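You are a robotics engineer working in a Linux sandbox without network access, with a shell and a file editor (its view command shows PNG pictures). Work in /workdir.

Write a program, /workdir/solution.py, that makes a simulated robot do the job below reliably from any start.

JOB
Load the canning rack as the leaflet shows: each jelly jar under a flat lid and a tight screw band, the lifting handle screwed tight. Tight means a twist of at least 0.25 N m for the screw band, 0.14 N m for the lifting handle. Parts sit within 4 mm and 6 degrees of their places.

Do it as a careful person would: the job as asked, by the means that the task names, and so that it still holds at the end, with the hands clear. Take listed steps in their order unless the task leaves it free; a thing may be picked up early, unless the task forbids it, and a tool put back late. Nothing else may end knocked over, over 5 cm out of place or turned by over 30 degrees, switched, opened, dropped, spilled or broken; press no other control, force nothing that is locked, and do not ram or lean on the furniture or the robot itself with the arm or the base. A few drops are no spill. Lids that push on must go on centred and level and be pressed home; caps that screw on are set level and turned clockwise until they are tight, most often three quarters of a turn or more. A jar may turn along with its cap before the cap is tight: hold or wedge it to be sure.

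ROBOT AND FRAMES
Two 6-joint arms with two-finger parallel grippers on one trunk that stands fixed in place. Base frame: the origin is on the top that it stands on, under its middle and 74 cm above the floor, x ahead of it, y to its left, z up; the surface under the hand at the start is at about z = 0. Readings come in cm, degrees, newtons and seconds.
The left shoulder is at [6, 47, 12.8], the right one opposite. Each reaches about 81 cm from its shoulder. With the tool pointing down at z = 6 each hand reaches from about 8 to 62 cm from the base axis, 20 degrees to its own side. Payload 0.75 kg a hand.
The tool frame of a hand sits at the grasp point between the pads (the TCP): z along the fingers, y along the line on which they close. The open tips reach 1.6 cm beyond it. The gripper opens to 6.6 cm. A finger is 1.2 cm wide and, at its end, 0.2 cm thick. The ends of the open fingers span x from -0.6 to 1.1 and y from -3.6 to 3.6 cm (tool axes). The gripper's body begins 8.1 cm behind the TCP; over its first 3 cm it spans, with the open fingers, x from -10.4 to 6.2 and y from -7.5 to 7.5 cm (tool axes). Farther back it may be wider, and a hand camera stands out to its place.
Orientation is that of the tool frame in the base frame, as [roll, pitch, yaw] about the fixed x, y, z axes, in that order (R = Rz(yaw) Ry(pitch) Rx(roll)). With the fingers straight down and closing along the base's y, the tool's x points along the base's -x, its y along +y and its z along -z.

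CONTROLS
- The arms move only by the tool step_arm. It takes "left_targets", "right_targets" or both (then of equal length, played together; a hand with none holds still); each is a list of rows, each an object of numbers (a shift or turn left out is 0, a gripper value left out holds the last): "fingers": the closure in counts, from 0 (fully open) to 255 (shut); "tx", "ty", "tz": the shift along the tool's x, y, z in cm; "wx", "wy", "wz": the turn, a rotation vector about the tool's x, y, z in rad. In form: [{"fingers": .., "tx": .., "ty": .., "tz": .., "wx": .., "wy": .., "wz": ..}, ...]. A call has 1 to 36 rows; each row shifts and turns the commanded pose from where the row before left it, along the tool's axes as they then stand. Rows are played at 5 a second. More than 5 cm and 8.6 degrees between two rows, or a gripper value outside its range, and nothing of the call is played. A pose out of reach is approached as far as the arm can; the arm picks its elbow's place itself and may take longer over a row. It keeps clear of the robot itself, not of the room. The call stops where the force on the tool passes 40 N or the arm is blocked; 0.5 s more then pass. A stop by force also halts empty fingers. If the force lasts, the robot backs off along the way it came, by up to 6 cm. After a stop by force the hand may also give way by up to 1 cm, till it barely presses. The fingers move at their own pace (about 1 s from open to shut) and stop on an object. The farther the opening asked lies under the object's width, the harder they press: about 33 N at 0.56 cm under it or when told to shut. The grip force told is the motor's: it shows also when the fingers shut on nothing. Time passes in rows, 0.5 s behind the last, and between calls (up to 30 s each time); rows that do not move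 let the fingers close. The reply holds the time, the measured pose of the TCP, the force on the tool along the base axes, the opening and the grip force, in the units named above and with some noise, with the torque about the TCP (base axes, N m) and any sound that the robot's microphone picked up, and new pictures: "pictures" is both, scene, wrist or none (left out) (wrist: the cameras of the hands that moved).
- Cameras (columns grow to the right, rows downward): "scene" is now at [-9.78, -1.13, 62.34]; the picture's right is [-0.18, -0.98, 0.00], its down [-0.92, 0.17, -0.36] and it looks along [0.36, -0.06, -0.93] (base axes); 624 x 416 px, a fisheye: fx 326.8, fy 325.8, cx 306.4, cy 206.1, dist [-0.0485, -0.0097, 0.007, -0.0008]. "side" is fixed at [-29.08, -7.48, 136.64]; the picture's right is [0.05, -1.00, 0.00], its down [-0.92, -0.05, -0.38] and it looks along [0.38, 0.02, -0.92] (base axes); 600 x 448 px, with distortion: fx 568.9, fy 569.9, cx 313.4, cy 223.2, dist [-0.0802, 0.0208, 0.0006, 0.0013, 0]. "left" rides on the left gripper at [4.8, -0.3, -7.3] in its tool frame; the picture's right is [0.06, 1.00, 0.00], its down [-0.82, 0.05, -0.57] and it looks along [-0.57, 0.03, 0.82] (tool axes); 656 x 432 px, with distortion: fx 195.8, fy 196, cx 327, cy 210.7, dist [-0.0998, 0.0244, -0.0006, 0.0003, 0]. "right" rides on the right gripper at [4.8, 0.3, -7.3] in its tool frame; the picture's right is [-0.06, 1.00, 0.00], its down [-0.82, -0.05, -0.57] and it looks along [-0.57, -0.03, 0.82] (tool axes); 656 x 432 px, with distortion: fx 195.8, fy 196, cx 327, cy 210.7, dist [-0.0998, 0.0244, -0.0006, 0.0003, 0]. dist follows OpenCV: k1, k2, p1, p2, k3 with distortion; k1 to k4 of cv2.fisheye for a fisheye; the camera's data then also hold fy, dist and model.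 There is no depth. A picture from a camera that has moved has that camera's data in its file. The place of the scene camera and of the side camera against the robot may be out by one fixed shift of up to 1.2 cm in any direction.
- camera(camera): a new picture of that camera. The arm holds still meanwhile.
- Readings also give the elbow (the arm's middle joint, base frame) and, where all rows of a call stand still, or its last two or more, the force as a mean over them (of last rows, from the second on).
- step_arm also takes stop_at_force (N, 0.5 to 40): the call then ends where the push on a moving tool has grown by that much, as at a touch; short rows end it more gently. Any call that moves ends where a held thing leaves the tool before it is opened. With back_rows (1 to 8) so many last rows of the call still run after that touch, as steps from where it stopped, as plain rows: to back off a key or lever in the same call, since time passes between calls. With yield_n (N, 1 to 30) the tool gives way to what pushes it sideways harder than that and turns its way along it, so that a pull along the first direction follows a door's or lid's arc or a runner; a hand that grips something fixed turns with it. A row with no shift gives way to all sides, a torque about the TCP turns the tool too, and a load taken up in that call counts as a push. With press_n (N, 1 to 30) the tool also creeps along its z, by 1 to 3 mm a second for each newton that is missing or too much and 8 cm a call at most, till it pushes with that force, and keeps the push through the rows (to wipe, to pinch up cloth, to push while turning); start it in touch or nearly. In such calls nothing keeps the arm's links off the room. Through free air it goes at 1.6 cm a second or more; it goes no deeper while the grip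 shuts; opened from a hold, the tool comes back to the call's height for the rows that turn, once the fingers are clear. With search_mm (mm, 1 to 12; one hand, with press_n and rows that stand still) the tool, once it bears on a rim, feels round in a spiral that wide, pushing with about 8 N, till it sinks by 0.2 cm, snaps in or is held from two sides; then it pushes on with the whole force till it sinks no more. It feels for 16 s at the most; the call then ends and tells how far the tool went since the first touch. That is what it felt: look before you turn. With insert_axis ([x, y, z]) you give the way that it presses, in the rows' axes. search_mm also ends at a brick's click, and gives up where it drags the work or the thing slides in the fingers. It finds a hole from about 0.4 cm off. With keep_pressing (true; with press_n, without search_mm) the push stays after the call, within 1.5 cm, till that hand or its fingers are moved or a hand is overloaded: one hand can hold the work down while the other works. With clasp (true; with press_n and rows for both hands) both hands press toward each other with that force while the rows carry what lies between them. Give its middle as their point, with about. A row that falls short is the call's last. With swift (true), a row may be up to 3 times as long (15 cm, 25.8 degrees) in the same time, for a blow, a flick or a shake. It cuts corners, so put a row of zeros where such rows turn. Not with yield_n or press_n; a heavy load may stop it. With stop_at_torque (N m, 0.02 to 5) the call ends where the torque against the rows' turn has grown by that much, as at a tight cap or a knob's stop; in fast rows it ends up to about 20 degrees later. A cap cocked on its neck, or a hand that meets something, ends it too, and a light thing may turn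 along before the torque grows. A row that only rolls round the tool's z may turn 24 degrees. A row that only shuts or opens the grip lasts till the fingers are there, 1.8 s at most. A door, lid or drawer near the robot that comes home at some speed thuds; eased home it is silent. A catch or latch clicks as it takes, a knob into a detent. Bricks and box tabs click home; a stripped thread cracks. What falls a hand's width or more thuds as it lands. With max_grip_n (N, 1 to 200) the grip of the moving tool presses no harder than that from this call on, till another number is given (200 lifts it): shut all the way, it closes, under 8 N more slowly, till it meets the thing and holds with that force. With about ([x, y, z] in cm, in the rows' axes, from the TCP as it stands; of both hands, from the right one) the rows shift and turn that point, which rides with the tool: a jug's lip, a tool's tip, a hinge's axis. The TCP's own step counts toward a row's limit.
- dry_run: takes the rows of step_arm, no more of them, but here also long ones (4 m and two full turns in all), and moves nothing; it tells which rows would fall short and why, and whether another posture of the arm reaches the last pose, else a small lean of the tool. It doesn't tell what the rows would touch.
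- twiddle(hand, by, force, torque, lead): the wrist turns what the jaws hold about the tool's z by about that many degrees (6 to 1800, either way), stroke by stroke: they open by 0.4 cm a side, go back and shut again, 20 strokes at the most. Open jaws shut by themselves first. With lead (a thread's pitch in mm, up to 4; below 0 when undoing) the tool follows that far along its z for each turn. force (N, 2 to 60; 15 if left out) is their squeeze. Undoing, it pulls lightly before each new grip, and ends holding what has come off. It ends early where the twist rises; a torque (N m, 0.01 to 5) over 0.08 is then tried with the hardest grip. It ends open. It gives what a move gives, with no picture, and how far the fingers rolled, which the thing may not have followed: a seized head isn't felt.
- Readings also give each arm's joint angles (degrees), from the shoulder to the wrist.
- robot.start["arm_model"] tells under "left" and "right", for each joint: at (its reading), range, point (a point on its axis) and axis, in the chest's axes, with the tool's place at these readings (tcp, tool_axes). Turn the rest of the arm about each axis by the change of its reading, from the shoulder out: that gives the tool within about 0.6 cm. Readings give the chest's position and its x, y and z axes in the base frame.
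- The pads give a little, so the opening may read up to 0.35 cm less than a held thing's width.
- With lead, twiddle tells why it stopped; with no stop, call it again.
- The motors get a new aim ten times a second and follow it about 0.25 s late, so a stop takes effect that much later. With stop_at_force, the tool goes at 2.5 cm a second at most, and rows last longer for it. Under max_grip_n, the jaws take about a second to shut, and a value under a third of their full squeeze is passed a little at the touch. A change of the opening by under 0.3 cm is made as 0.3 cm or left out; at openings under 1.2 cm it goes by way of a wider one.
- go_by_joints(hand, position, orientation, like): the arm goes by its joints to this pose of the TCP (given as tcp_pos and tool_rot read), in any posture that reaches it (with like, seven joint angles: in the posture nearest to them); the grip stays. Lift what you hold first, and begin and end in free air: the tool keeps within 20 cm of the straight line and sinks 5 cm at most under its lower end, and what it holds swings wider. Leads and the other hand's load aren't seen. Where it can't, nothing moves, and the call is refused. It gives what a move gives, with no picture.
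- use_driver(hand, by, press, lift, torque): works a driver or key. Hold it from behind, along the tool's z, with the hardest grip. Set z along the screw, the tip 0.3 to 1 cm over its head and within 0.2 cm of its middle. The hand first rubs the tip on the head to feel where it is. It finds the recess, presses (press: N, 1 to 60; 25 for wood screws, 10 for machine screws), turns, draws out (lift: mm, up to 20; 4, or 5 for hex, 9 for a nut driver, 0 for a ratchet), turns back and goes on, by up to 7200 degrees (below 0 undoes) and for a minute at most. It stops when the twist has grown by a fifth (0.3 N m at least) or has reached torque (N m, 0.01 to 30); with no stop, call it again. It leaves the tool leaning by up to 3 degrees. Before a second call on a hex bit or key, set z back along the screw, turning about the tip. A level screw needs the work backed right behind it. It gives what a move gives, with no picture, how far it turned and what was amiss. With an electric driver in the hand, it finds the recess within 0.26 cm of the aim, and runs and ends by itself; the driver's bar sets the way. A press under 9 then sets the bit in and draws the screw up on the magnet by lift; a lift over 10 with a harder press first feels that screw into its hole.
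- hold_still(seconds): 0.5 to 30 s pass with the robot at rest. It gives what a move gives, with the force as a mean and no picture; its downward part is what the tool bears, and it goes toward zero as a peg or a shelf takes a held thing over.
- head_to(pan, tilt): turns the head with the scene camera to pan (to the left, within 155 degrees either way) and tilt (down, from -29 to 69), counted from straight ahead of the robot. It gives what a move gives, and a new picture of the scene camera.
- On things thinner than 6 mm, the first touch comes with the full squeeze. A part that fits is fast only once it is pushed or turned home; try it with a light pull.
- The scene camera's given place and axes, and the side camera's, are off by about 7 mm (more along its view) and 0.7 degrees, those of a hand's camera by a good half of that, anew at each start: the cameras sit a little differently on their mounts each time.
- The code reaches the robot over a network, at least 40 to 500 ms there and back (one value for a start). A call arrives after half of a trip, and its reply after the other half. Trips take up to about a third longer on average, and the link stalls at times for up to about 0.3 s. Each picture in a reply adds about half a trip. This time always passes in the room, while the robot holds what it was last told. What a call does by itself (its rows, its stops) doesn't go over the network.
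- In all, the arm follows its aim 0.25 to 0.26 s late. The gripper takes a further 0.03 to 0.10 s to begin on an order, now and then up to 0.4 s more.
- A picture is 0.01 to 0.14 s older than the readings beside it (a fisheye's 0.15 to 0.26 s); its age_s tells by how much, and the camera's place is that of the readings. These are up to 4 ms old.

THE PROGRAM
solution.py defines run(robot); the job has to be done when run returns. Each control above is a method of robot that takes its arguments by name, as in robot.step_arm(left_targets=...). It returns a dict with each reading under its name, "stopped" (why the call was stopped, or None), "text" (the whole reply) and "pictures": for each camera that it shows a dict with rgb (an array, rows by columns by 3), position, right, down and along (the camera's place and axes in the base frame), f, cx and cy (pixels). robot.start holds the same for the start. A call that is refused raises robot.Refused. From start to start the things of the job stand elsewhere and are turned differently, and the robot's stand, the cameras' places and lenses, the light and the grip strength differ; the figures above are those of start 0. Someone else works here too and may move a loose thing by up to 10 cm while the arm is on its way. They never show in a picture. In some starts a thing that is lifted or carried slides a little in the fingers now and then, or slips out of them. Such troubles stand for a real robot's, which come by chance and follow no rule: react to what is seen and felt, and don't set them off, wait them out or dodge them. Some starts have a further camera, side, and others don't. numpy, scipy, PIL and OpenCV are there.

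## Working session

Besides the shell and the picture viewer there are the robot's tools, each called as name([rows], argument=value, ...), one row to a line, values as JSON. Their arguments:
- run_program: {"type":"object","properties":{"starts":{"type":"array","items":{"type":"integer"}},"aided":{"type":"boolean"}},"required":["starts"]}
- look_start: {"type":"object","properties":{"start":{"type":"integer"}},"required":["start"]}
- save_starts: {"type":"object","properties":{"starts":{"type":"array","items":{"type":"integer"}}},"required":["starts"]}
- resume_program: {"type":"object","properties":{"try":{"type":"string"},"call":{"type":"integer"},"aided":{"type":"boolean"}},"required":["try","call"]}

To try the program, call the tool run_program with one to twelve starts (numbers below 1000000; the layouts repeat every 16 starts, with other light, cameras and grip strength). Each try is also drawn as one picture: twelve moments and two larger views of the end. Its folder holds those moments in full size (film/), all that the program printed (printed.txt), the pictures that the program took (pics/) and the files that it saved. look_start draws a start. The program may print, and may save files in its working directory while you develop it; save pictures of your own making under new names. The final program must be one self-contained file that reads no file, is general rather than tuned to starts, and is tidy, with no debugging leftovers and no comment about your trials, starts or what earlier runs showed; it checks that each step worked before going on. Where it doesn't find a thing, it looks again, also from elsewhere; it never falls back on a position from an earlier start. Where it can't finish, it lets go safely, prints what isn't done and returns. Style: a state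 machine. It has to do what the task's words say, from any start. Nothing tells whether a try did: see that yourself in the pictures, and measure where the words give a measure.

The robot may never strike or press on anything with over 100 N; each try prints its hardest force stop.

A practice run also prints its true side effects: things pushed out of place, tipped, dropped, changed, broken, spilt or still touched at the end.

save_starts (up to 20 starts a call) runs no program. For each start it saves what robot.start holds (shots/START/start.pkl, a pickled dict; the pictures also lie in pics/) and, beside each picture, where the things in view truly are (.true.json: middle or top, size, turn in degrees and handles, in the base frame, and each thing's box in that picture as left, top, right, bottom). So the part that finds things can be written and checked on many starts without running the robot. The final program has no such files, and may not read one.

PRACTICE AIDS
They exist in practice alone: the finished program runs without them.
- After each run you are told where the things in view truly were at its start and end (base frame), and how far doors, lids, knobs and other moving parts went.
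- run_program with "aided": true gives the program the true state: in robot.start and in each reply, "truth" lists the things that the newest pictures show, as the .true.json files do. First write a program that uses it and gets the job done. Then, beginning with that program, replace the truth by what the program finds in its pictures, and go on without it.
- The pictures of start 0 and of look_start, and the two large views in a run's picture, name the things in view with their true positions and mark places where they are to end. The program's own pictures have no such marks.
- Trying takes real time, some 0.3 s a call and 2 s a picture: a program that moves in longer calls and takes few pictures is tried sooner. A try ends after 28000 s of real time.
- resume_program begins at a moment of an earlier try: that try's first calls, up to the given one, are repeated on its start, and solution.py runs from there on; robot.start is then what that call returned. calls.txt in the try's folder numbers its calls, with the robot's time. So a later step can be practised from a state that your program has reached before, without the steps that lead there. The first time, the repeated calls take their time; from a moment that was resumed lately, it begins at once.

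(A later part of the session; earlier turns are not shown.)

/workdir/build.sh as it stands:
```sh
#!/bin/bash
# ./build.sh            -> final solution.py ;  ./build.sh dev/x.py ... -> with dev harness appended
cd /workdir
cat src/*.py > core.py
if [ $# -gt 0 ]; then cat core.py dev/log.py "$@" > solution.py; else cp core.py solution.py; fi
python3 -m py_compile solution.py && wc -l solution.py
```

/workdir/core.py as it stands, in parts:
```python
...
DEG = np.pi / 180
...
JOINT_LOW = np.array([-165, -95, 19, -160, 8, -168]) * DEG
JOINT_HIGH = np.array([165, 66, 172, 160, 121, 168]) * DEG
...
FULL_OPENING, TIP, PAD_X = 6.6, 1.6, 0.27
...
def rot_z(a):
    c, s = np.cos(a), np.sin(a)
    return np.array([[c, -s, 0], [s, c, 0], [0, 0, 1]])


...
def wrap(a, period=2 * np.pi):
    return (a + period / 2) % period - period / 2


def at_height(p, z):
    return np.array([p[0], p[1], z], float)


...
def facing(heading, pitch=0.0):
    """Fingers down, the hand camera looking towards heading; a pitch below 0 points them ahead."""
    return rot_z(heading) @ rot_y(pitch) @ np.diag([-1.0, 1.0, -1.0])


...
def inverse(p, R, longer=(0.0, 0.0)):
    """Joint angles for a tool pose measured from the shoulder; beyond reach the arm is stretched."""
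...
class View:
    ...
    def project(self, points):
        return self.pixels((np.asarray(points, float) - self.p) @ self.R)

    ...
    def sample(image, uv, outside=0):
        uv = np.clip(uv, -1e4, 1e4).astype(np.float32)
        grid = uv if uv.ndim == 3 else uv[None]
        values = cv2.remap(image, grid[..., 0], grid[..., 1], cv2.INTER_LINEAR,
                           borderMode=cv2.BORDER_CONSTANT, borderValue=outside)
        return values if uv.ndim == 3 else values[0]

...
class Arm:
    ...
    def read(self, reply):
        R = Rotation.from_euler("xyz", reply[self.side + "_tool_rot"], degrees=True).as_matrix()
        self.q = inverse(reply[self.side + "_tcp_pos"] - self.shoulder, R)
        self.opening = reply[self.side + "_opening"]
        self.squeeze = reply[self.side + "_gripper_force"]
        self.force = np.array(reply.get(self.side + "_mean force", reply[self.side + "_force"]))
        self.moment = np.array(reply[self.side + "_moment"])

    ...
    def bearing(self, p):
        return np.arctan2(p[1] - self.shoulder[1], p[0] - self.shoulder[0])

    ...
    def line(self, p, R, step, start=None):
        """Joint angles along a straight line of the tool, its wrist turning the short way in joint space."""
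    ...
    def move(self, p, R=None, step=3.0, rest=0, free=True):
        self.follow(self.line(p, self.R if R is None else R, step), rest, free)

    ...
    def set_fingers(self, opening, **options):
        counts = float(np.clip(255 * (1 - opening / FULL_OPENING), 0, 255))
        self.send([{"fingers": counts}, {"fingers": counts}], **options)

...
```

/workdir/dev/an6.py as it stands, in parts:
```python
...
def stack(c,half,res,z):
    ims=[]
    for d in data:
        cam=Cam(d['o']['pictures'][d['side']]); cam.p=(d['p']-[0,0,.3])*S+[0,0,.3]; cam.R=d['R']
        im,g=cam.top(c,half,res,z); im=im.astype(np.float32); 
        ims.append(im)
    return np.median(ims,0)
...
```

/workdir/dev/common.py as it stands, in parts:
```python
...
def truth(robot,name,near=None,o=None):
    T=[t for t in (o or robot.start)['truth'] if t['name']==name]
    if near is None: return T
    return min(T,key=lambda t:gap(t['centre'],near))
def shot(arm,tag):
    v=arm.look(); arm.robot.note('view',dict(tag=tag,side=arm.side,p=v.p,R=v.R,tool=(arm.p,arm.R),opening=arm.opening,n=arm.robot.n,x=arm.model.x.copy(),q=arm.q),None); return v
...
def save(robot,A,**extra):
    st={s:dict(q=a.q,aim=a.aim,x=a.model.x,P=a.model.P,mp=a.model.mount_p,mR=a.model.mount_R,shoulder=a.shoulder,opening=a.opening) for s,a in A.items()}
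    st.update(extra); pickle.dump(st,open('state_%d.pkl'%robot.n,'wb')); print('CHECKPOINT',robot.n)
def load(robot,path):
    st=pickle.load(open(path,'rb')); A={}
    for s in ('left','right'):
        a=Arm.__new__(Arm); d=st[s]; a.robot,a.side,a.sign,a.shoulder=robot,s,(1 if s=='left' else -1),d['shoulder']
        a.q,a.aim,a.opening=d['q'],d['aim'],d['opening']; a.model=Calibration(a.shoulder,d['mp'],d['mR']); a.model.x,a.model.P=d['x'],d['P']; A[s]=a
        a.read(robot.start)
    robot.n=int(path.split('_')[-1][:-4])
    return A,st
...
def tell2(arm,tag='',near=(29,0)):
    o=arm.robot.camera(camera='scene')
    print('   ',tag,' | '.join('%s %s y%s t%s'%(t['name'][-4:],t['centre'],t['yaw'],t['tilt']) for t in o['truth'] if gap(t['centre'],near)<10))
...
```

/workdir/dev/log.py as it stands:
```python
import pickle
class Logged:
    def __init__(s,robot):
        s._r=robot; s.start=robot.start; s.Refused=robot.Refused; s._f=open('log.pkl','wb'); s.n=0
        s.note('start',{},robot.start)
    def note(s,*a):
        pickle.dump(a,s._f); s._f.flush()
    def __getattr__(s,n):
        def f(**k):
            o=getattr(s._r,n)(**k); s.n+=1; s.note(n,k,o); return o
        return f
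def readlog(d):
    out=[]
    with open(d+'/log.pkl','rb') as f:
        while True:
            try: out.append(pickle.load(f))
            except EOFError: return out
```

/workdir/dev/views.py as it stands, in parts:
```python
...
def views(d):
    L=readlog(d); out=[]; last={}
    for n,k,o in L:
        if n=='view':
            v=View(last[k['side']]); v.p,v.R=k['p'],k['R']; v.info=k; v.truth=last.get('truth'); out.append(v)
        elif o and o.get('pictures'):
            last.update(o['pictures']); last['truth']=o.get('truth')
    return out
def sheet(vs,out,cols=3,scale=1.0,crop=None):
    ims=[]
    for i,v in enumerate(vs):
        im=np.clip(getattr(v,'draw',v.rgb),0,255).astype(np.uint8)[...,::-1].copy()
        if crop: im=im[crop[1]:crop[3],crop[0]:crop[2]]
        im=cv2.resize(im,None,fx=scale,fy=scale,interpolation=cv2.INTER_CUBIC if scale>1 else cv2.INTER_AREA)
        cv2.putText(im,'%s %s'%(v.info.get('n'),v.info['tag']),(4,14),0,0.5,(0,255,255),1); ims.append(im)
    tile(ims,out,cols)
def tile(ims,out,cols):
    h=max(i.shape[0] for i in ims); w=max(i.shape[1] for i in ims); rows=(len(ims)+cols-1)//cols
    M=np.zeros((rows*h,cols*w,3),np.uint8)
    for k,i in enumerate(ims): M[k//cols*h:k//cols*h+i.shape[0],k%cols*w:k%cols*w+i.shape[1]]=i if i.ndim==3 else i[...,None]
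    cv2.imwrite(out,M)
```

resume_program(try="008_start0", call=152, aided=true)

```text
start 0: the program ran to its end; ended at 252 s after 37 calls; force stops 0; side effects: jel jar2 is still touched; jel band2 is still touched; picture: runs/009_start0/film.png
truly, at the start (base frame, cm): canning rack middle [28.8, 0.0, 1.7], turned -90.0 degrees; homemade jelly jar middle [23.5, 41.8, 3.3], turned 177.0 degrees; flat lid middle [31.1, -15.4, 1.7], turned -91.0 degrees; homemade jelly jar middle [18.1, 31.9, 3.3], turned 58.0 degrees; flat lid middle [30.9, -23.4, 1.7], turned -91.0 degrees; homemade jelly jar middle [23.1, 17.6, 3.3], turned -145.0 degrees; flat lid middle [30.7, -31.4, 1.7], turned -91.0 degrees; homemade jelly jar middle [35.4, 18.2, 3.3], turned 0.0 degrees; flat lid middle [30.5, -39.4, 1.7], turned -91.0 degrees; screw band middle [40.0, -19.7, 0.7], turned 70.0 degrees; screw band middle [0.4, -23.9, 0.7], turned -41.0 degrees; screw band middle [16.0, -16.5, 0.7], turned -64.0 degrees; screw band middle [20.3, -47.8, 0.7], turned 54.0 degrees; lifting handle middle [12.0, 5.2, 1.5], turned -96.0 degrees; lid board middle [30.8, -27.4, 0.7], turned -91.0 degrees; leaflet middle [59.4, 3.3, 13.3], turned -84.0 degrees
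truly, at the end (base frame, cm): canning rack middle [28.8, 0.0, 1.7], turned -90.0 degrees; homemade jelly jar middle [23.5, 41.8, 3.3], turned 177.0 degrees; flat lid middle [24.3, -4.5, 7.3], turned 58.0 degrees; homemade jelly jar middle [18.1, 31.9, 3.3], turned 58.0 degrees; flat lid middle [30.9, -23.4, 1.7], turned -91.0 degrees; homemade jelly jar middle [24.2, -4.5, 4.0], turned 25.0 degrees; flat lid middle [30.7, -31.4, 1.7], turned -91.0 degrees; homemade jelly jar middle [35.4, 18.2, 3.3], turned 0.0 degrees; flat lid middle [30.5, -39.4, 1.7], turned -91.0 degrees; screw band middle [40.0, -19.7, 0.7], turned 70.0 degrees; screw band middle [0.4, -23.9, 0.7], turned -41.0 degrees; screw band middle [24.2, -4.5, 7.0], turned -163.0 degrees; screw band middle [20.3, -47.8, 0.7], turned 54.0 degrees; lifting handle middle [12.0, 5.2, 1.5], turned -96.0 degrees; lid board middle [30.8, -27.4, 0.7], turned -91.0 degrees; leaflet middle [59.4, 3.3, 13.3], turned -84.0 degrees
166.0 t0 |  jar [24.1, -4.7, 4.0] y133.0 t0 | band [24.1, -4.7, 7.1] y-3.0 t0
6 p [24.17 -4.54  7.77] q6 5.3 F [ 0.7   0.41 10.63] M [-0.33 -0.17  0.1 ] None
     rack [28.8, -0.1, 1.7] y-90.0 t0 |  lid [24.1, -4.6, 7.3] y165.0 t0 |  jar [24.1, -4.7, 4.0] y132.0 t0 | band [24.1, -4.7, 7.0] y-27.0 t0
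7 p [24.2  -4.57  7.73] q6 29.1 F [ 2.33  1.52 13.95] M [ 0.12 -0.2   0.09] None
     rack [28.8, -0.1, 1.7] y-90.0 t0 |  lid [24.1, -4.6, 7.3] y165.0 t0 |  jar [24.1, -4.6, 4.0] y132.0 t0 | band [24.1, -4.6, 7.0] y-51.0 t0
8 p [24.29 -4.54  7.67] q6 53.0 F [ 3.2   2.59 17.24] M [-0.46  0.07  0.16] None
     rack [28.8, 0.0, 1.7] y-90.0 t0 |  lid [24.1, -4.5, 7.3] y146.0 t0 |  jar [24.1, -4.5, 4.0] y113.0 t0 | band [24.1, -4.5, 7.0] y-74.0 t0
9 p [24.29 -4.62  7.57] q6 77.1 F [ 3.32  1.73 18.37] M [-0.49  0.15  0.13] None
     rack [28.8, 0.0, 1.7] y-90.0 t0 |  lid [24.2, -4.5, 7.3] y124.0 t0 |  jar [24.2, -4.5, 4.0] y91.0 t0 | band [24.2, -4.5, 7.0] y-97.0 t0
10 p [24.26 -4.62  7.29] q6 101.2 F [ 1.03 -1.9  21.23] M [-0.55  0.19  0.11] None
     rack [28.8, 0.0, 1.7] y-90.0 t0 |  lid [24.2, -4.5, 7.3] y104.0 t0 |  jar [24.2, -4.5, 4.0] y71.0 t0 | band [24.2, -4.5, 7.0] y-117.0 t0
11 p [24.19 -4.56  6.84] q6 125.0 F [-0.11 -4.17 23.64] M [-0.55  0.33  0.22] None
     rack [28.8, 0.0, 1.7] y-90.0 t0 |  lid [24.3, -4.5, 7.3] y82.0 t0 |  jar [24.2, -4.5, 4.0] y49.0 t0 | band [24.2, -4.5, 7.0] y-138.0 t0
12 p [24.14 -4.49  6.77] q6 148.6 F [ 0.19 -4.15 34.94] M [-0.59  0.77  0.29] None
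     rack [28.8, 0.0, 1.7] y-90.0 t0 |  lid [24.3, -4.5, 7.3] y58.0 t0 |  jar [24.2, -4.5, 4.0] y26.0 t0 | band [24.2, -4.5, 7.0] y-162.0 t0
time: 250.7
left_tcp_pos: [27.76, 27.92, 16.88]
left_tool_rot: [-178.5, 2.4, -177.8]
left_force: [0.7, 0.2, -0.4]
left_mean force: [0.15, -0.17, 0.07]
left_moment: [0.04, 0.0, 0.02]
left_opening: 6.59
left_gripper_force: 0.1
left_joint angles: [41.6, -13.7, 0.0, 116.3, -0.5, 74.7, 43.9]
left_elbow: [5.01, 47.89, 43.39]
right_tcp_pos: [24.29, -4.54, 6.97]
right_tool_rot: [178.6, -0.7, 98.8]
right_force: [-0.6, -3.1, 35.7]
right_mean force: [0.19, -4.15, 34.94]
right_moment: [-0.59, 0.77, 0.29]
right_opening: 5.48
right_gripper_force: 30.5
right_joint angles: [67.0, 24.2, 0.0, 86.8, -0.8, 67.5, 148.5]
right_elbow: [12.88, -30.69, 37.7]
right joints allow a turn about the tool's z of: [20.0, -320.0]
chest position: [-0.0, 0.01, 12.8]
chest axes: [[1.0, 0.0, 0.0003], [0.0, 1.0, 0.0], [-0.0003, 0.0, 1.0]]
head pan, tilt: [-10.3, 68.8]
CHECKPOINT 189
```

```bash
cd /workdir && head -36 runs/009_start0/printed.txt | cut -c1-220; tail -3 runs/009_start0/calls.txt
```

```text
goto  first [-0.02 -0.11 -0.64] last [-0.02 -0.07 -0.07] [-0.01  0.    0.23] calls 5
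lower  [24.13 -4.62  8.2 ] [-0.12 -0.03 -0.08] F [1.71 2.2  4.64]
5.55 32.6
     rack [28.8, -0.1, 1.7] y-90.0 t0 |  lid [24.1, -4.5, 7.3] y-164.0 t0 |  jar [24.2, -4.5, 4.0] y163.0 t0 | band [24.2, -4.5, 7.2] y140.0 t0
CHECKPOINT 162
0 p [23.98 -4.63  7.98] q6 -139.1 F [ 1.87  3.39 16.01] M [-0.56  0.18  0.06] None
     rack [28.8, -0.1, 1.7] y-90.0 t0 |  lid [24.1, -4.5, 7.3] y-179.0 t0 |  jar [24.2, -4.5, 4.0] y148.0 t0 | band [24.2, -4.5, 7.2] y117.0 t0
1 p [23.99 -4.59  7.96] q6 -114.9 F [0.75 2.07 9.38] M [-0.44  0.11  0.05] None
     rack [28.8, -0.1, 1.7] y-90.0 t0 |  lid [24.2, -4.5, 7.3] y179.0 t0 |  jar [24.2, -4.6, 4.0] y146.0 t0 | band [24.2, -4.6, 7.2] y93.0 t0
2 p [24.01 -4.55  7.91] q6 -90.5 F [ 1.61  2.74 13.1 ] M [-0.52  0.26  0.05] None
     rack [28.8, -0.1, 1.7] y-90.0 t0 |  lid [24.2, -4.5, 7.3] y177.0 t0 |  jar [24.2, -4.6, 4.0] y144.0 t0 | band [24.2, -4.6, 7.1] y69.0 t0
3 p [24.09 -4.53  7.87] q6 -67.0 F [ 3.17  5.6  11.65] M [-0.56  0.26  0.06] None
     rack [28.8, -0.1, 1.7] y-90.0 t0 |  lid [24.2, -4.6, 7.3] y174.0 t0 |  jar [24.2, -4.6, 4.0] y141.0 t0 | band [24.2, -4.6, 7.1] y45.0 t0
4 p [24.14 -4.53  7.83] q6 -43.1 F [ 3.69  6.74 14.19] M [-0.5   0.21  0.09] None
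     rack [28.8, -0.1, 1.7] y-90.0 t0 |  lid [24.2, -4.6, 7.3] y173.0 t0 |  jar [24.2, -4.7, 4.0] y140.0 t0 | band [24.2, -4.7, 7.1] y21.0 t0
5 p [24.13 -4.53  7.8 ] q6 -19.1 F [ 3.27  5.88 14.12] M [-0.5   0.01  0.11] None
     rack [28.8, -0.1, 1.7] y-90.0 t0 |  lid [24.1, -4.6, 7.3] y166.0 t0 |  jar [24.1, -4.7, 4.0] y133.0 t0 | band [24.1, -4.7, 7.1] y-3.0 t0
6 p [24.17 -4.54  7.77] q6 5.3 F [ 0.7   0.41 10.63] M [-0.33 -0.17  0.1 ] None
     rack [28.8, -0.1, 1.7] y-90.0 t0 |  lid [24.1, -4.6, 7.3] y165.0 t0 |  jar [24.1, -4.7, 4.0] y132.0 t0 | band [24.1, -4.7, 7.0] y-27.0 t0
7 p [24.2  -4.57  7.73] q6 29.1 F [ 2.33  1.52 13.95] M [ 0.12 -0.2   0.09] None
     rack [28.8, -0.1, 1.7] y-90.0 t0 |  lid [24.1, -4.6, 7.3] y165.0 t0 |  jar [24.1, -4.6, 4.0] y132.0 t0 | band [24.1, -4.6, 7.0] y-51.0 t0
8 p [24.29 -4.54  7.67] q6 53.0 F [ 3.2   2.59 17.24] M [-0.46  0.07  0.16] None
     rack [28.8, 0.0, 1.7] y-90.0 t0 |  lid [24.1, -4.5, 7.3] y146.0 t0 |  jar [24.1, -4.5, 4.0] y113.0 t0 | band [24.1, -4.5, 7.0] y-74.0 t0
9 p [24.29 -4.62  7.57] q6 77.1 F [ 3.32  1.73 18.37] M [-0.49  0.15  0.13] None
     rack [28.8, 0.0, 1.7] y-90.0 t0 |  lid [24.2, -4.5, 7.3] y124.0 t0 |  jar [24.2, -4.5, 4.0] y91.0 t0 | band [24.2, -4.5, 7.0] y-97.0 t0
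10 p [24.26 -4.62  7.29] q6 101.2 F [ 1.03 -1.9  21.23] M [-0.55  0.19  0.11] None
     rack [28.8, 0.0, 1.7] y-90.0 t0 |  lid [24.2, -4.5, 7.3] y104.0 t0 |  jar [24.2, -4.5, 4.0] y71.0 t0 | band [24.2, -4.5, 7.0] y-117.0 t0
11 p [24.19 -4.56  6.84] q6 125.0 F [-0.11 -4.17 23.64] M [-0.55  0.33  0.22] None
     rack [28.8, 0.0, 1.7] y-90.0 t0 |  lid [24.3, -4.5, 7.3] y82.0 t0 |  jar [24.2, -4.5, 4.0] y49.0 t0 | band [24.2, -4.5, 7.0] y-138.0 t0
12 p [24.14 -4.49  6.77] q6 148.6 F [ 0.19 -4.15 34.94] M [-0.59  0.77  0.29] None
     rack [28.8, 0.0, 1.7] y-90.0 t0 |  lid [24.3, -4.5, 7.3] y58.0 t0 |  jar [24.2, -4.5, 4.0] y26.0 t0 | band [24.2, -4.5, 7.0] y-162.0 t0
time: 250.7
left_tcp_pos: [27.76, 27.92, 16.88]
left_tool_rot: [-178.5, 2.4, -177.8]
left_force: [0.7, 0.2, -0.4]
left_mean force: [0.15, -0.17, 0.07]
187 250.7 s step_arm
188 250.8 s camera
189 251.8 s step_arm
```

```bash
cd /workdir
cat > dev/x4.py <<'E'
def run(robot):
    robot=Logged(robot); A,st=load(robot,'/workdir/runs/009_start0/state_189.pkl'); L,Rr=A['left'],A['right']
    Rr.set_fingers(6.6); Rr.aim=Rr.q.copy()
    Rr.move(at_height(Rr.p,14),Rr.R); tell2(Rr)
    P=np.array([28,-16,13.]); b=Rr.bearing(P); Rr.move(P,facing(b-150*DEG)); Rr.set_fingers(5.6)
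    L.move(np.array([26,6,22.]),facing(-80*DEG,-35*DEG),rest=1)
    for h in range(-150,161,30):
        Rr.move(P,facing(b+h*DEG),rest=1); robot.note('other',dict(p=Rr.p,R=Rr.R,opening=Rr.opening),None); shot(L,'hand %d'%h)
    Rr.set_fingers(6.6); Rr.move(np.array([28,-28,16.]),facing(30*DEG)); L.move(np.array([28,28,16.]),facing(0))
    save(robot,A)
E
./build.sh dev/common.py dev/x4.py
```

```text
613 solution.py
```

resume_program(try="009_start0", call=189, aided=true)

```text
start 0: the program ran to its end; ended at 304 s after 31 calls; force stops 0; side effects: none; picture: runs/010_start0/film.png
truly, at the start (base frame, cm): canning rack middle [28.8, 0.0, 1.7], turned -90.0 degrees; homemade jelly jar middle [23.5, 41.8, 3.3], turned 177.0 degrees; flat lid middle [31.1, -15.4, 1.7], turned -91.0 degrees; homemade jelly jar middle [18.1, 31.9, 3.3], turned 58.0 degrees; flat lid middle [30.9, -23.4, 1.7], turned -91.0 degrees; homemade jelly jar middle [23.1, 17.6, 3.3], turned -145.0 degrees; flat lid middle [30.7, -31.4, 1.7], turned -91.0 degrees; homemade jelly jar middle [35.4, 18.2, 3.3], turned 0.0 degrees; flat lid middle [30.5, -39.4, 1.7], turned -91.0 degrees; screw band middle [40.0, -19.7, 0.7], turned 70.0 degrees; screw band middle [0.4, -23.9, 0.7], turned -41.0 degrees; screw band middle [16.0, -16.5, 0.7], turned -64.0 degrees; screw band middle [20.3, -47.8, 0.7], turned 54.0 degrees; lifting handle middle [12.0, 5.2, 1.5], turned -96.0 degrees; lid board middle [30.8, -27.4, 0.7], turned -91.0 degrees; leaflet middle [59.4, 3.3, 13.3], turned -84.0 degrees
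truly, at the end (base frame, cm): canning rack middle [28.8, 0.0, 1.7], turned -90.0 degrees; homemade jelly jar middle [23.5, 41.8, 3.3], turned 177.0 degrees; flat lid middle [24.3, -4.5, 7.3], turned 58.0 degrees; homemade jelly jar middle [18.1, 31.9, 3.3], turned 58.0 degrees; flat lid middle [30.9, -23.4, 1.7], turned -91.0 degrees; homemade jelly jar middle [24.2, -4.5, 4.0], turned 25.0 degrees; flat lid middle [30.7, -31.4, 1.7], turned -91.0 degrees; homemade jelly jar middle [35.4, 18.2, 3.3], turned 0.0 degrees; flat lid middle [30.5, -39.4, 1.7], turned -91.0 degrees; screw band middle [40.0, -19.7, 0.7], turned 70.0 degrees; screw band middle [0.4, -23.9, 0.7], turned -41.0 degrees; screw band middle [24.2, -4.5, 7.0], turned -163.0 degrees; screw band middle [20.3, -47.8, 0.7], turned 54.0 degrees; lifting handle middle [12.0, 5.2, 1.5], turned -96.0 degrees; lid board middle [30.8, -27.4, 0.7], turned -91.0 degrees; leaflet middle [59.4, 3.3, 13.3], turned -84.0 degrees
     rack [28.8, 0.0, 1.7] y-90.0 t0 |  lid [24.3, -4.5, 7.3] y58.0 t0 |  jar [24.2, -4.5, 4.0] y25.0 t0 | band [24.2, -4.5, 7.0] y-163.0 t0
CHECKPOINT 220
```

```bash
cd /workdir && python3 -c "
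import sys; sys.path.insert(0,'dev')
from views import *
V=views('runs/010_start0')
for v in V: v.draw=255*(v.rgb/255)**0.55
sheet([V[i] for i in (0,1,3,4,6,7,9,10)],'pics/a.png',cols=4,scale=1.5,crop=(170,60,490,432))
"
```

```text
(no output)
```

View /workdir/pics/a.png

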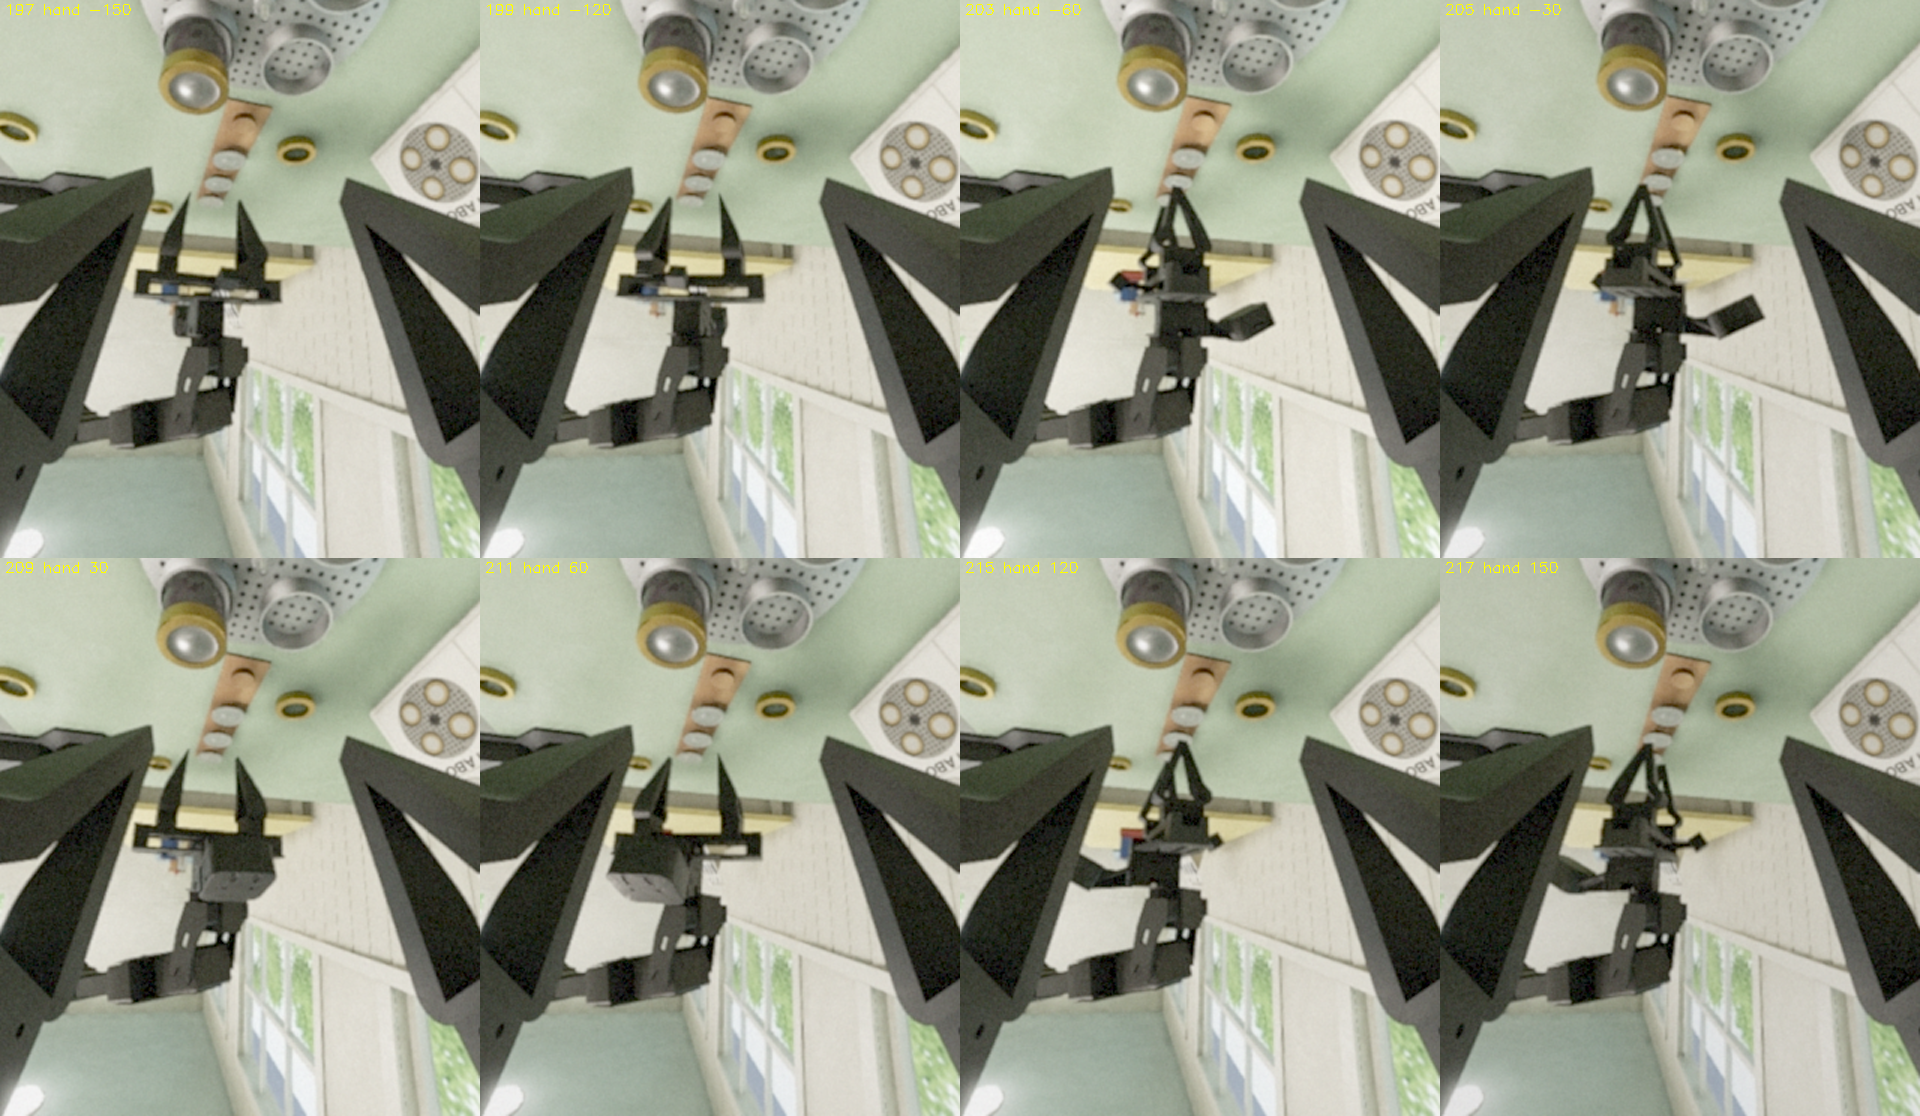

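```bash
cd /workdir && cat > dev/carve.py <<'E'
import sys; sys.path.insert(0,'dev')
from views import *
V=views('runs/010_start0'); O=[k for n,k,o in readlog('runs/010_start0') if n=='other']
s=0.25; X,Y,Z=np.meshgrid(np.arange(-13,9,s),np.arange(-10,10,s),np.arange(-25,3,s),indexing='ij')
P=np.stack([X,Y,Z],-1).reshape(-1,3).astype(np.float32); cnt=np.zeros(len(P),int)
for v,o in zip(V,O):
    uv=v.project(o['p']+P@o['R'].T); g=v.rgb[...,1]
    val=v.sample(g,uv.reshape(X.shape[0]*X.shape[1],-1,2)).ravel(); cnt+=val>85
occ=(cnt<=0).reshape(X.shape)
ims=[]
for ax,(lo0,lo1) in ((1,(-13,-25)),(0,(-10,-25))):
    d=occ.sum(ax)*s; im=np.clip(255-60*(d>0)-d*14,0,255).astype(np.uint8).T
    im=cv2.cvtColor(cv2.resize(im,None,fx=8,fy=8,interpolation=0),cv2.COLOR_GRAY2BGR)
    for a in range(lo0,lo0+23):
        x=int((a-lo0)/s*8)+4; cv2.line(im,(x,0),(x,2000),(0,0,255) if a%5==0 else (255,200,150),1); cv2.putText(im,str(a),(x+1,12),0,.4,(255,0,0))
    for a in range(lo1,3):
        x=int((a-lo1)/s*8)+4; cv2.line(im,(0,x),(2000,x),(0,0,255) if a%5==0 else (255,200,150),1); cv2.putText(im,str(a),(0,x-1),0,.4,(255,0,0))
    ims.append(im)
tile(ims,'pics/a.png',2)
E
python3 dev/carve.py
```

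```text
(no output)
```

View /workdir/pics/a.png

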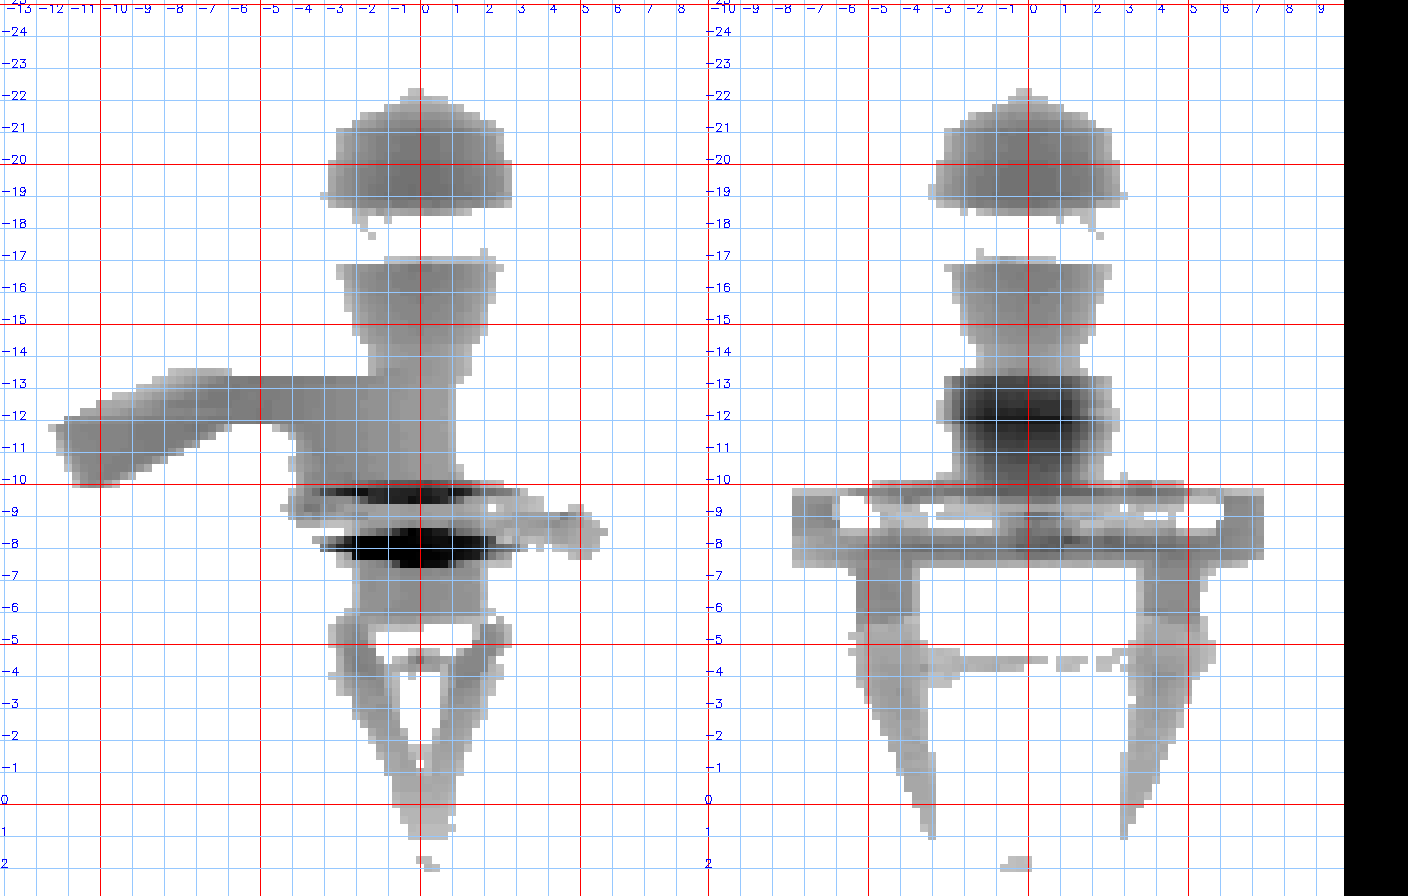

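```bash
cd /workdir
python3 - <<'E'
import json,glob,numpy as np
print(open('/workdir/shots/0/pics/000_scene.true.json').read()[:100] if glob.glob('/workdir/shots/0/pics/000_scene.true.json') else glob.glob('/workdir/shots/0/*/*'))
for s in range(16):
    T=[]
    for f in sorted(glob.glob(f'/workdir/shots/{s}/pics/*.true.json')):
        d=json.load(open(f)); d=d if isinstance(d,list) else d.get('things',d)
        for t in d:
            if not any(t['name']==u['name'] and t['centre']==u['centre'] for u in T): T.append(t)
    g=lambda n:[t for t in T if t['name']==n]
    if s==0: print(g('leaflet'),g('lifting handle'),g('lid board'), set(t['name'] for t in T))
    print(s,'rack',g('canning rack')[0]['centre'][:2],g('canning rack')[0]['yaw'],'leaf',g('leaflet')[0]['centre'],g('leaflet')[0]['yaw'],'handle',g('lifting handle')[0]['centre'][:2],g('lifting handle')[0]['yaw'],'board',g('lid board')[0]['centre'][:2],g('lid board')[0]['yaw'],len(T))
    import pickle; pickle.dump(T,open(f'/workdir/shots/{s}/truth.pkl','wb'))
E
```

```text
{"time_s": 0.0, "things": [{"name": "canning rack", "centre": [28.8, 0.0, 1.7], "size": [20.2, 20.2,
[{'name': 'leaflet', 'centre': [59.4, 3.3, 13.3], 'size': [42.0, 19.3, 26.5], 'yaw': -84.0, 'tilt': 0, 'foot_top_z': [0.0, 26.5], 'box': [194, 232, 513, 444]}] [{'name': 'lifting handle', 'centre': [12.0, 5.2, 1.5], 'size': [3.0, 3.0, 11.3], 'yaw': -96.0, 'tilt': 90, 'foot_top_z': [0.0, 3.0], 'box': [414, -41, 429, -27]}] [{'name': 'lid board', 'centre': [30.8, -27.4, 0.7], 'size': [30.0, 5.6, 1.4], 'yaw': -91.0, 'tilt': 0, 'foot_top_z': [0.0, 1.5], 'box': [-9, 117, 236, 164]}] {'homemade jelly jar', 'flat lid', 'lid board', 'screw band', 'canning rack', 'leaflet', 'lifting handle'}
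0 rack [28.8, 0.0] -90.0 leaf [59.4, 3.3, 13.3] -84.0 handle [12.0, 5.2] -96.0 board [30.8, -27.4] -91.0 16
1 rack [35.1, 10.6] 93.0 leaf [62.8, 6.1, 13.3] -103.0 handle [16.9, 26.5] -63.0 board [28.1, -18.1] -83.0 16
2 rack [31.6, -8.4] -91.0 leaf [59.1, -22.4, 13.3] -94.0 handle [43.3, 17.4] 82.0 board [30.1, -37.9] -90.0 16
3 rack [30.6, 1.9] -78.0 leaf [60.9, 4.0, 13.3] -99.0 handle [14.2, 30.5] 174.0 board [28.6, -27.5] -88.0 16
4 rack [34.2, -10.3] 90.0 leaf [63.1, -17.2, 13.3] -96.0 handle [17.9, 31.5] -32.0 board [30.0, -37.5] -88.0 16
5 rack [26.2, 10.5] 95.0 leaf [53.3, 13.2, 13.3] -81.0 handle [26.6, 50.7] 71.0 board [25.9, -19.1] -90.0 16
6 rack [31.4, 8.5] 90.0 leaf [56.7, 14.5, 13.3] -88.0 handle [21.4, 25.2] -33.0 board [30.3, -20.7] -93.0 16
7 rack [28.8, 0.0] -90.0 leaf [58.8, -10.9, 13.3] -80.0 handle [30.5, 26.0] 164.0 board [30.8, -31.2] -89.0 16
8 rack [28.8, 10.0] -90.0 leaf [56.5, 8.8, 13.3] -91.0 handle [36.8, 50.3] -109.0 board [29.9, -18.0] -83.0 16
9 rack [27.4, 10.6] -87.0 leaf [62.6, 9.3, 13.3] -81.0 handle [43.5, 41.6] -130.0 board [40.0, -19.6] -69.0 16
10 rack [31.9, 11.1] -91.0 leaf [63.4, 10.6, 13.3] -70.0 handle [13.9, 9.7] -177.0 board [34.6, -18.2] -73.0 16
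11 rack [28.4, -5.4] -90.0 leaf [60.9, 3.1, 13.3] -107.0 handle [15.2, -2.8] -78.0 board [31.6, -33.4] -86.0 16
12 rack [25.9, -8.9] -93.0 leaf [56.7, -6.8, 13.3] -84.0 handle [25.2, 20.6] 154.0 board [22.6, -40.5] -93.0 16
13 rack [29.4, -5.5] -83.0 leaf [62.5, -14.7, 13.3] -82.0 handle [34.8, 25.5] 123.0 board [25.5, -33.7] -87.0 16
14 rack [30.3, 0.5] -88.0 leaf [61.5, 3.6, 13.3] -95.0 handle [3.1, 19.9] -42.0 board [42.5, -27.0] -83.0 16
15 rack [28.8, 5.0] -90.0 leaf [57.3, 5.7, 13.3] -96.0 handle [34.5, 34.1] 125.0 board [30.6, -24.7] -91.0 16
```

```bash
cd /workdir && cat > dev/twohand.py <<'E'
import sys,pickle; sys.path.insert(0,'/workdir')
from core import *
np.set_printoptions(precision=1,suppress=True,linewidth=200)
def block(front,rear,step=0.9):
    # each: z,x0,x1,y0,y1
    out=[]
    for t in np.linspace(0,1,int(abs(front[0]-rear[0])/step)+2):
        z,x0,x1,y0,y1=np.array(front)*(1-t)+np.array(rear)*t
        xs,ys=np.linspace(x0,x1,int((x1-x0)/step)+2),np.linspace(y0,y1,int((y1-y0)/step)+2)
        out+=[(x,y,z) for i,x in enumerate(xs) for j,y in enumerate(ys) if t in (0,1) or i in (0,len(xs)-1) or j in (0,len(ys)-1)]
    return np.array(out)
def hand(opening=6.6):
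    f=np.r_[block((1.6,-.3,.85,0,.3),(-4.3,-2.7,2.7,.4,2.8)),block((-4.3,-2.7,2.7,.4,2.8),(-7.4,-2.2,2.2,.4,2.7))]+[0,opening/2,0]
    b=np.r_[block((-7.4,-2.8,2.8,-7.5,7.5),(-10,-2.8,2.8,-7.5,7.5),1.3),block((-7.1,2.8,6.2,-1.4,1.4),(-9.4,2.8,6.2,-1.4,1.4)),
      block((-8.6,-4.2,1.5,-2.4,2.4),(-13.5,-4.2,1.5,-2.4,2.4),1.5),block((-9.8,-11.3,-9,-2.6,2.6),(-13.5,-9,-4,-2.6,2.6),1.2),block((-13.5,-3,3,-3,3),(-23,-3,3,-3,3),2)]
    return np.r_[f,f*[1,-1,1],b]
H=hand(); print(len(H))
def clear(P,cyl):
    d=np.maximum(np.hypot(P[:,None,0]-cyl[:,0],P[:,None,1]-cyl[:,1])-cyl[:,2],P[:,None,2]-cyl[:,3]); return min(d.min(),P[:,2].min())
def pose(c,z,az,e,grip=0.9):
    R=facing(az,e-np.pi/2); return at_height(c,z)-R@[PAD_X,0,grip],R
def ok(sh,p,R):
    q=inverse(p-sh,R); lo=JOINT_LOW.copy(); lo[4]=18*DEG
    return np.all(q>lo) and np.all(q<JOINT_HIGH),q
if __name__=='__main__':
  for s in range(16):
    T=pickle.load(open(f'/workdir/shots/{s}/truth.pkl','rb')); g=lambda n:[t for t in T if t['name']==n][0]
    rk=g('canning rack'); rc=np.array(rk['centre']); yaw=wrap(rk['yaw']*DEG,np.pi/2)
    cups=[rc+rot_z(yaw)@[a*4.6,b*4.6,0] for a in (-1,1) for b in (-1,1)]
    base=[[-3,0,7,60],[6,47,13,10],[6,-47,13,10]]
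    lf=g('leaflet'); a=lf['yaw']*DEG; u=np.array([np.cos(a),np.sin(a)]); n=np.array([-u[1],u[0]])
    base+=[[*(np.array(lf['centre'][:2])+u*t+n*(-9.65+3)),3,26] for t in np.arange(-18,19,3)]
    bd=g('lid board'); a=bd['yaw']*DEG; u=np.array([np.cos(a),np.sin(a)]); base+=[[*(np.array(bd['centre'][:2])+u*t),3.2,1.5] for t in np.arange(-13,14,2)]
    for k,c in enumerate(cups):
        cyl=np.array(base+[[*o[:2],2.85,7.8] for j,o in enumerate(cups) if j!=k]+[[*o[:2],3.4,2.85] for o in cups])
        best=None
        for hs in (1,-1):
            shh,sht=np.array([6,47*hs,12.8]),np.array([6,-47*hs,12.8]); HC=[]; TC=[]
            for az in np.arange(-180,180,10)*DEG:
                for e in np.array([20,25,30,35])*DEG:
                    p,R=pose(c,4.4,az,e); good,q=ok(shh,p,R)
                    if good and ok(shh,p-R[:,2]*5,R)[0]:
                        P=p+H@R.T; cl=clear(P,cyl)
                        if cl>0.8: HC.append((min(cl,1.5),az,e,P,q))
            if not HC: continue
            b=np.arctan2(c[1]-sht[1],c[0]-sht[0])
            for az in b+np.arange(-40,41,20)*DEG:
                for e in np.array([42,50,60,70,80,90])*DEG:
                    ps=[pose(c,7.1,az+d*DEG,e) for d in (-20,0,20)]
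                    if all(ok(sht,*x)[0] for x in ps):
                        P=np.concatenate([p+H@R.T for p,R in ps]); cl=clear(P,cyl)
                        if cl>0.5: TC.append((min(cl,1.5),az-b,e,cKDTree(np.concatenate([p+H[H[:,2]<-1.5]@R.T for p,R in ps]))))
            for h in HC:
                for t in TC:
                    d=t[3].query(h[3][H[:,2]<-1.5],distance_upper_bound=3)[0].min(); sc=min(h[0],t[0],d-0.8)+0.003*t[2]/DEG+0.05*min(d,3)
                    if best is None or sc>best[0]: best=(sc,hs,h[0],t[0],d,h[1]/DEG,h[2]/DEG,t[1]/DEG,t[2]/DEG,h[4]/DEG)
        print(s,k,c[:2],None if best is None else (np.array(best[:-1]),best[-1]),flush=True)
E
timeout 550 python3 dev/twohand.py
```

```text
1026
0 0 [24.2 -4.6] None
0 1 [24.2  4.6] None
0 2 [33.4 -4.6] None
0 3 [33.4  4.6] None
1 0 [30.7  5.8] None
1 1 [30.3 15. ] None
1 2 [39.9  6.2] None
1 3 [39.5 15.4] None
2 0 [ 26.9 -12.9] None
2 1 [27.1 -3.7] None
2 2 [ 36.1 -13.1] None
2 3 [36.3 -3.9] None
3 0 [27.1 -3.6] None
3 1 [25.1  5.4] None
3 2 [36.1 -1.6] None
3 3 [34.1  7.4] None
4 0 [ 29.6 -14.9] None
4 1 [29.6 -5.7] None
4 2 [ 38.8 -14.9] None
4 3 [38.8 -5.7] None
5 0 [22.   5.5] None
5 1 [21.2 14.7] None
5 2 [31.2  6.3] None
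5 3 [30.4 15.5] None
6 0 [26.8  3.9] None
6 1 [26.8 13.1] None
6 2 [36.   3.9] None
6 3 [36.  13.1] None
7 0 [24.2 -4.6] None
7 1 [24.2  4.6] None
7 2 [33.4 -4.6] None
7 3 [33.4  4.6] None
8 0 [24.2  5.4] None
8 1 [24.2 14.6] None
8 2 [33.4  5.4] None
8 3 [33.4 14.6] None
9 0 [23.   5.8] None
9 1 [22.6 15. ] None
9 2 [32.2  6.2] None
9 3 [31.8 15.4] None
10 0 [27.2  6.6] None
10 1 [27.4 15.8] None
10 2 [36.4  6.4] None
10 3 [36.6 15.6] None
11 0 [ 23.8 -10. ] None
11 1 [23.8 -0.8] None
11 2 [ 33. -10.] None
11 3 [33.  -0.8] None
12 0 [ 21.1 -13.3] None
12 1 [21.5 -4.1] None
12 2 [ 30.3 -13.7] None
12 3 [30.7 -4.5] None
13 0 [ 25.4 -10.6] None
13 1 [24.3 -1.5] None
13 2 [34.5 -9.5] None
13 3 [33.4 -0.4] None
14 0 [25.9 -4.3] None
14 1 [25.5  4.9] None
14 2 [35.1 -3.9] None
14 3 [34.7  5.3] None
15 0 [24.2  0.4] None
15 1 [24.2  9.6] None
15 2 [33.4  0.4] None
15 3 [33.4  9.6] None
```

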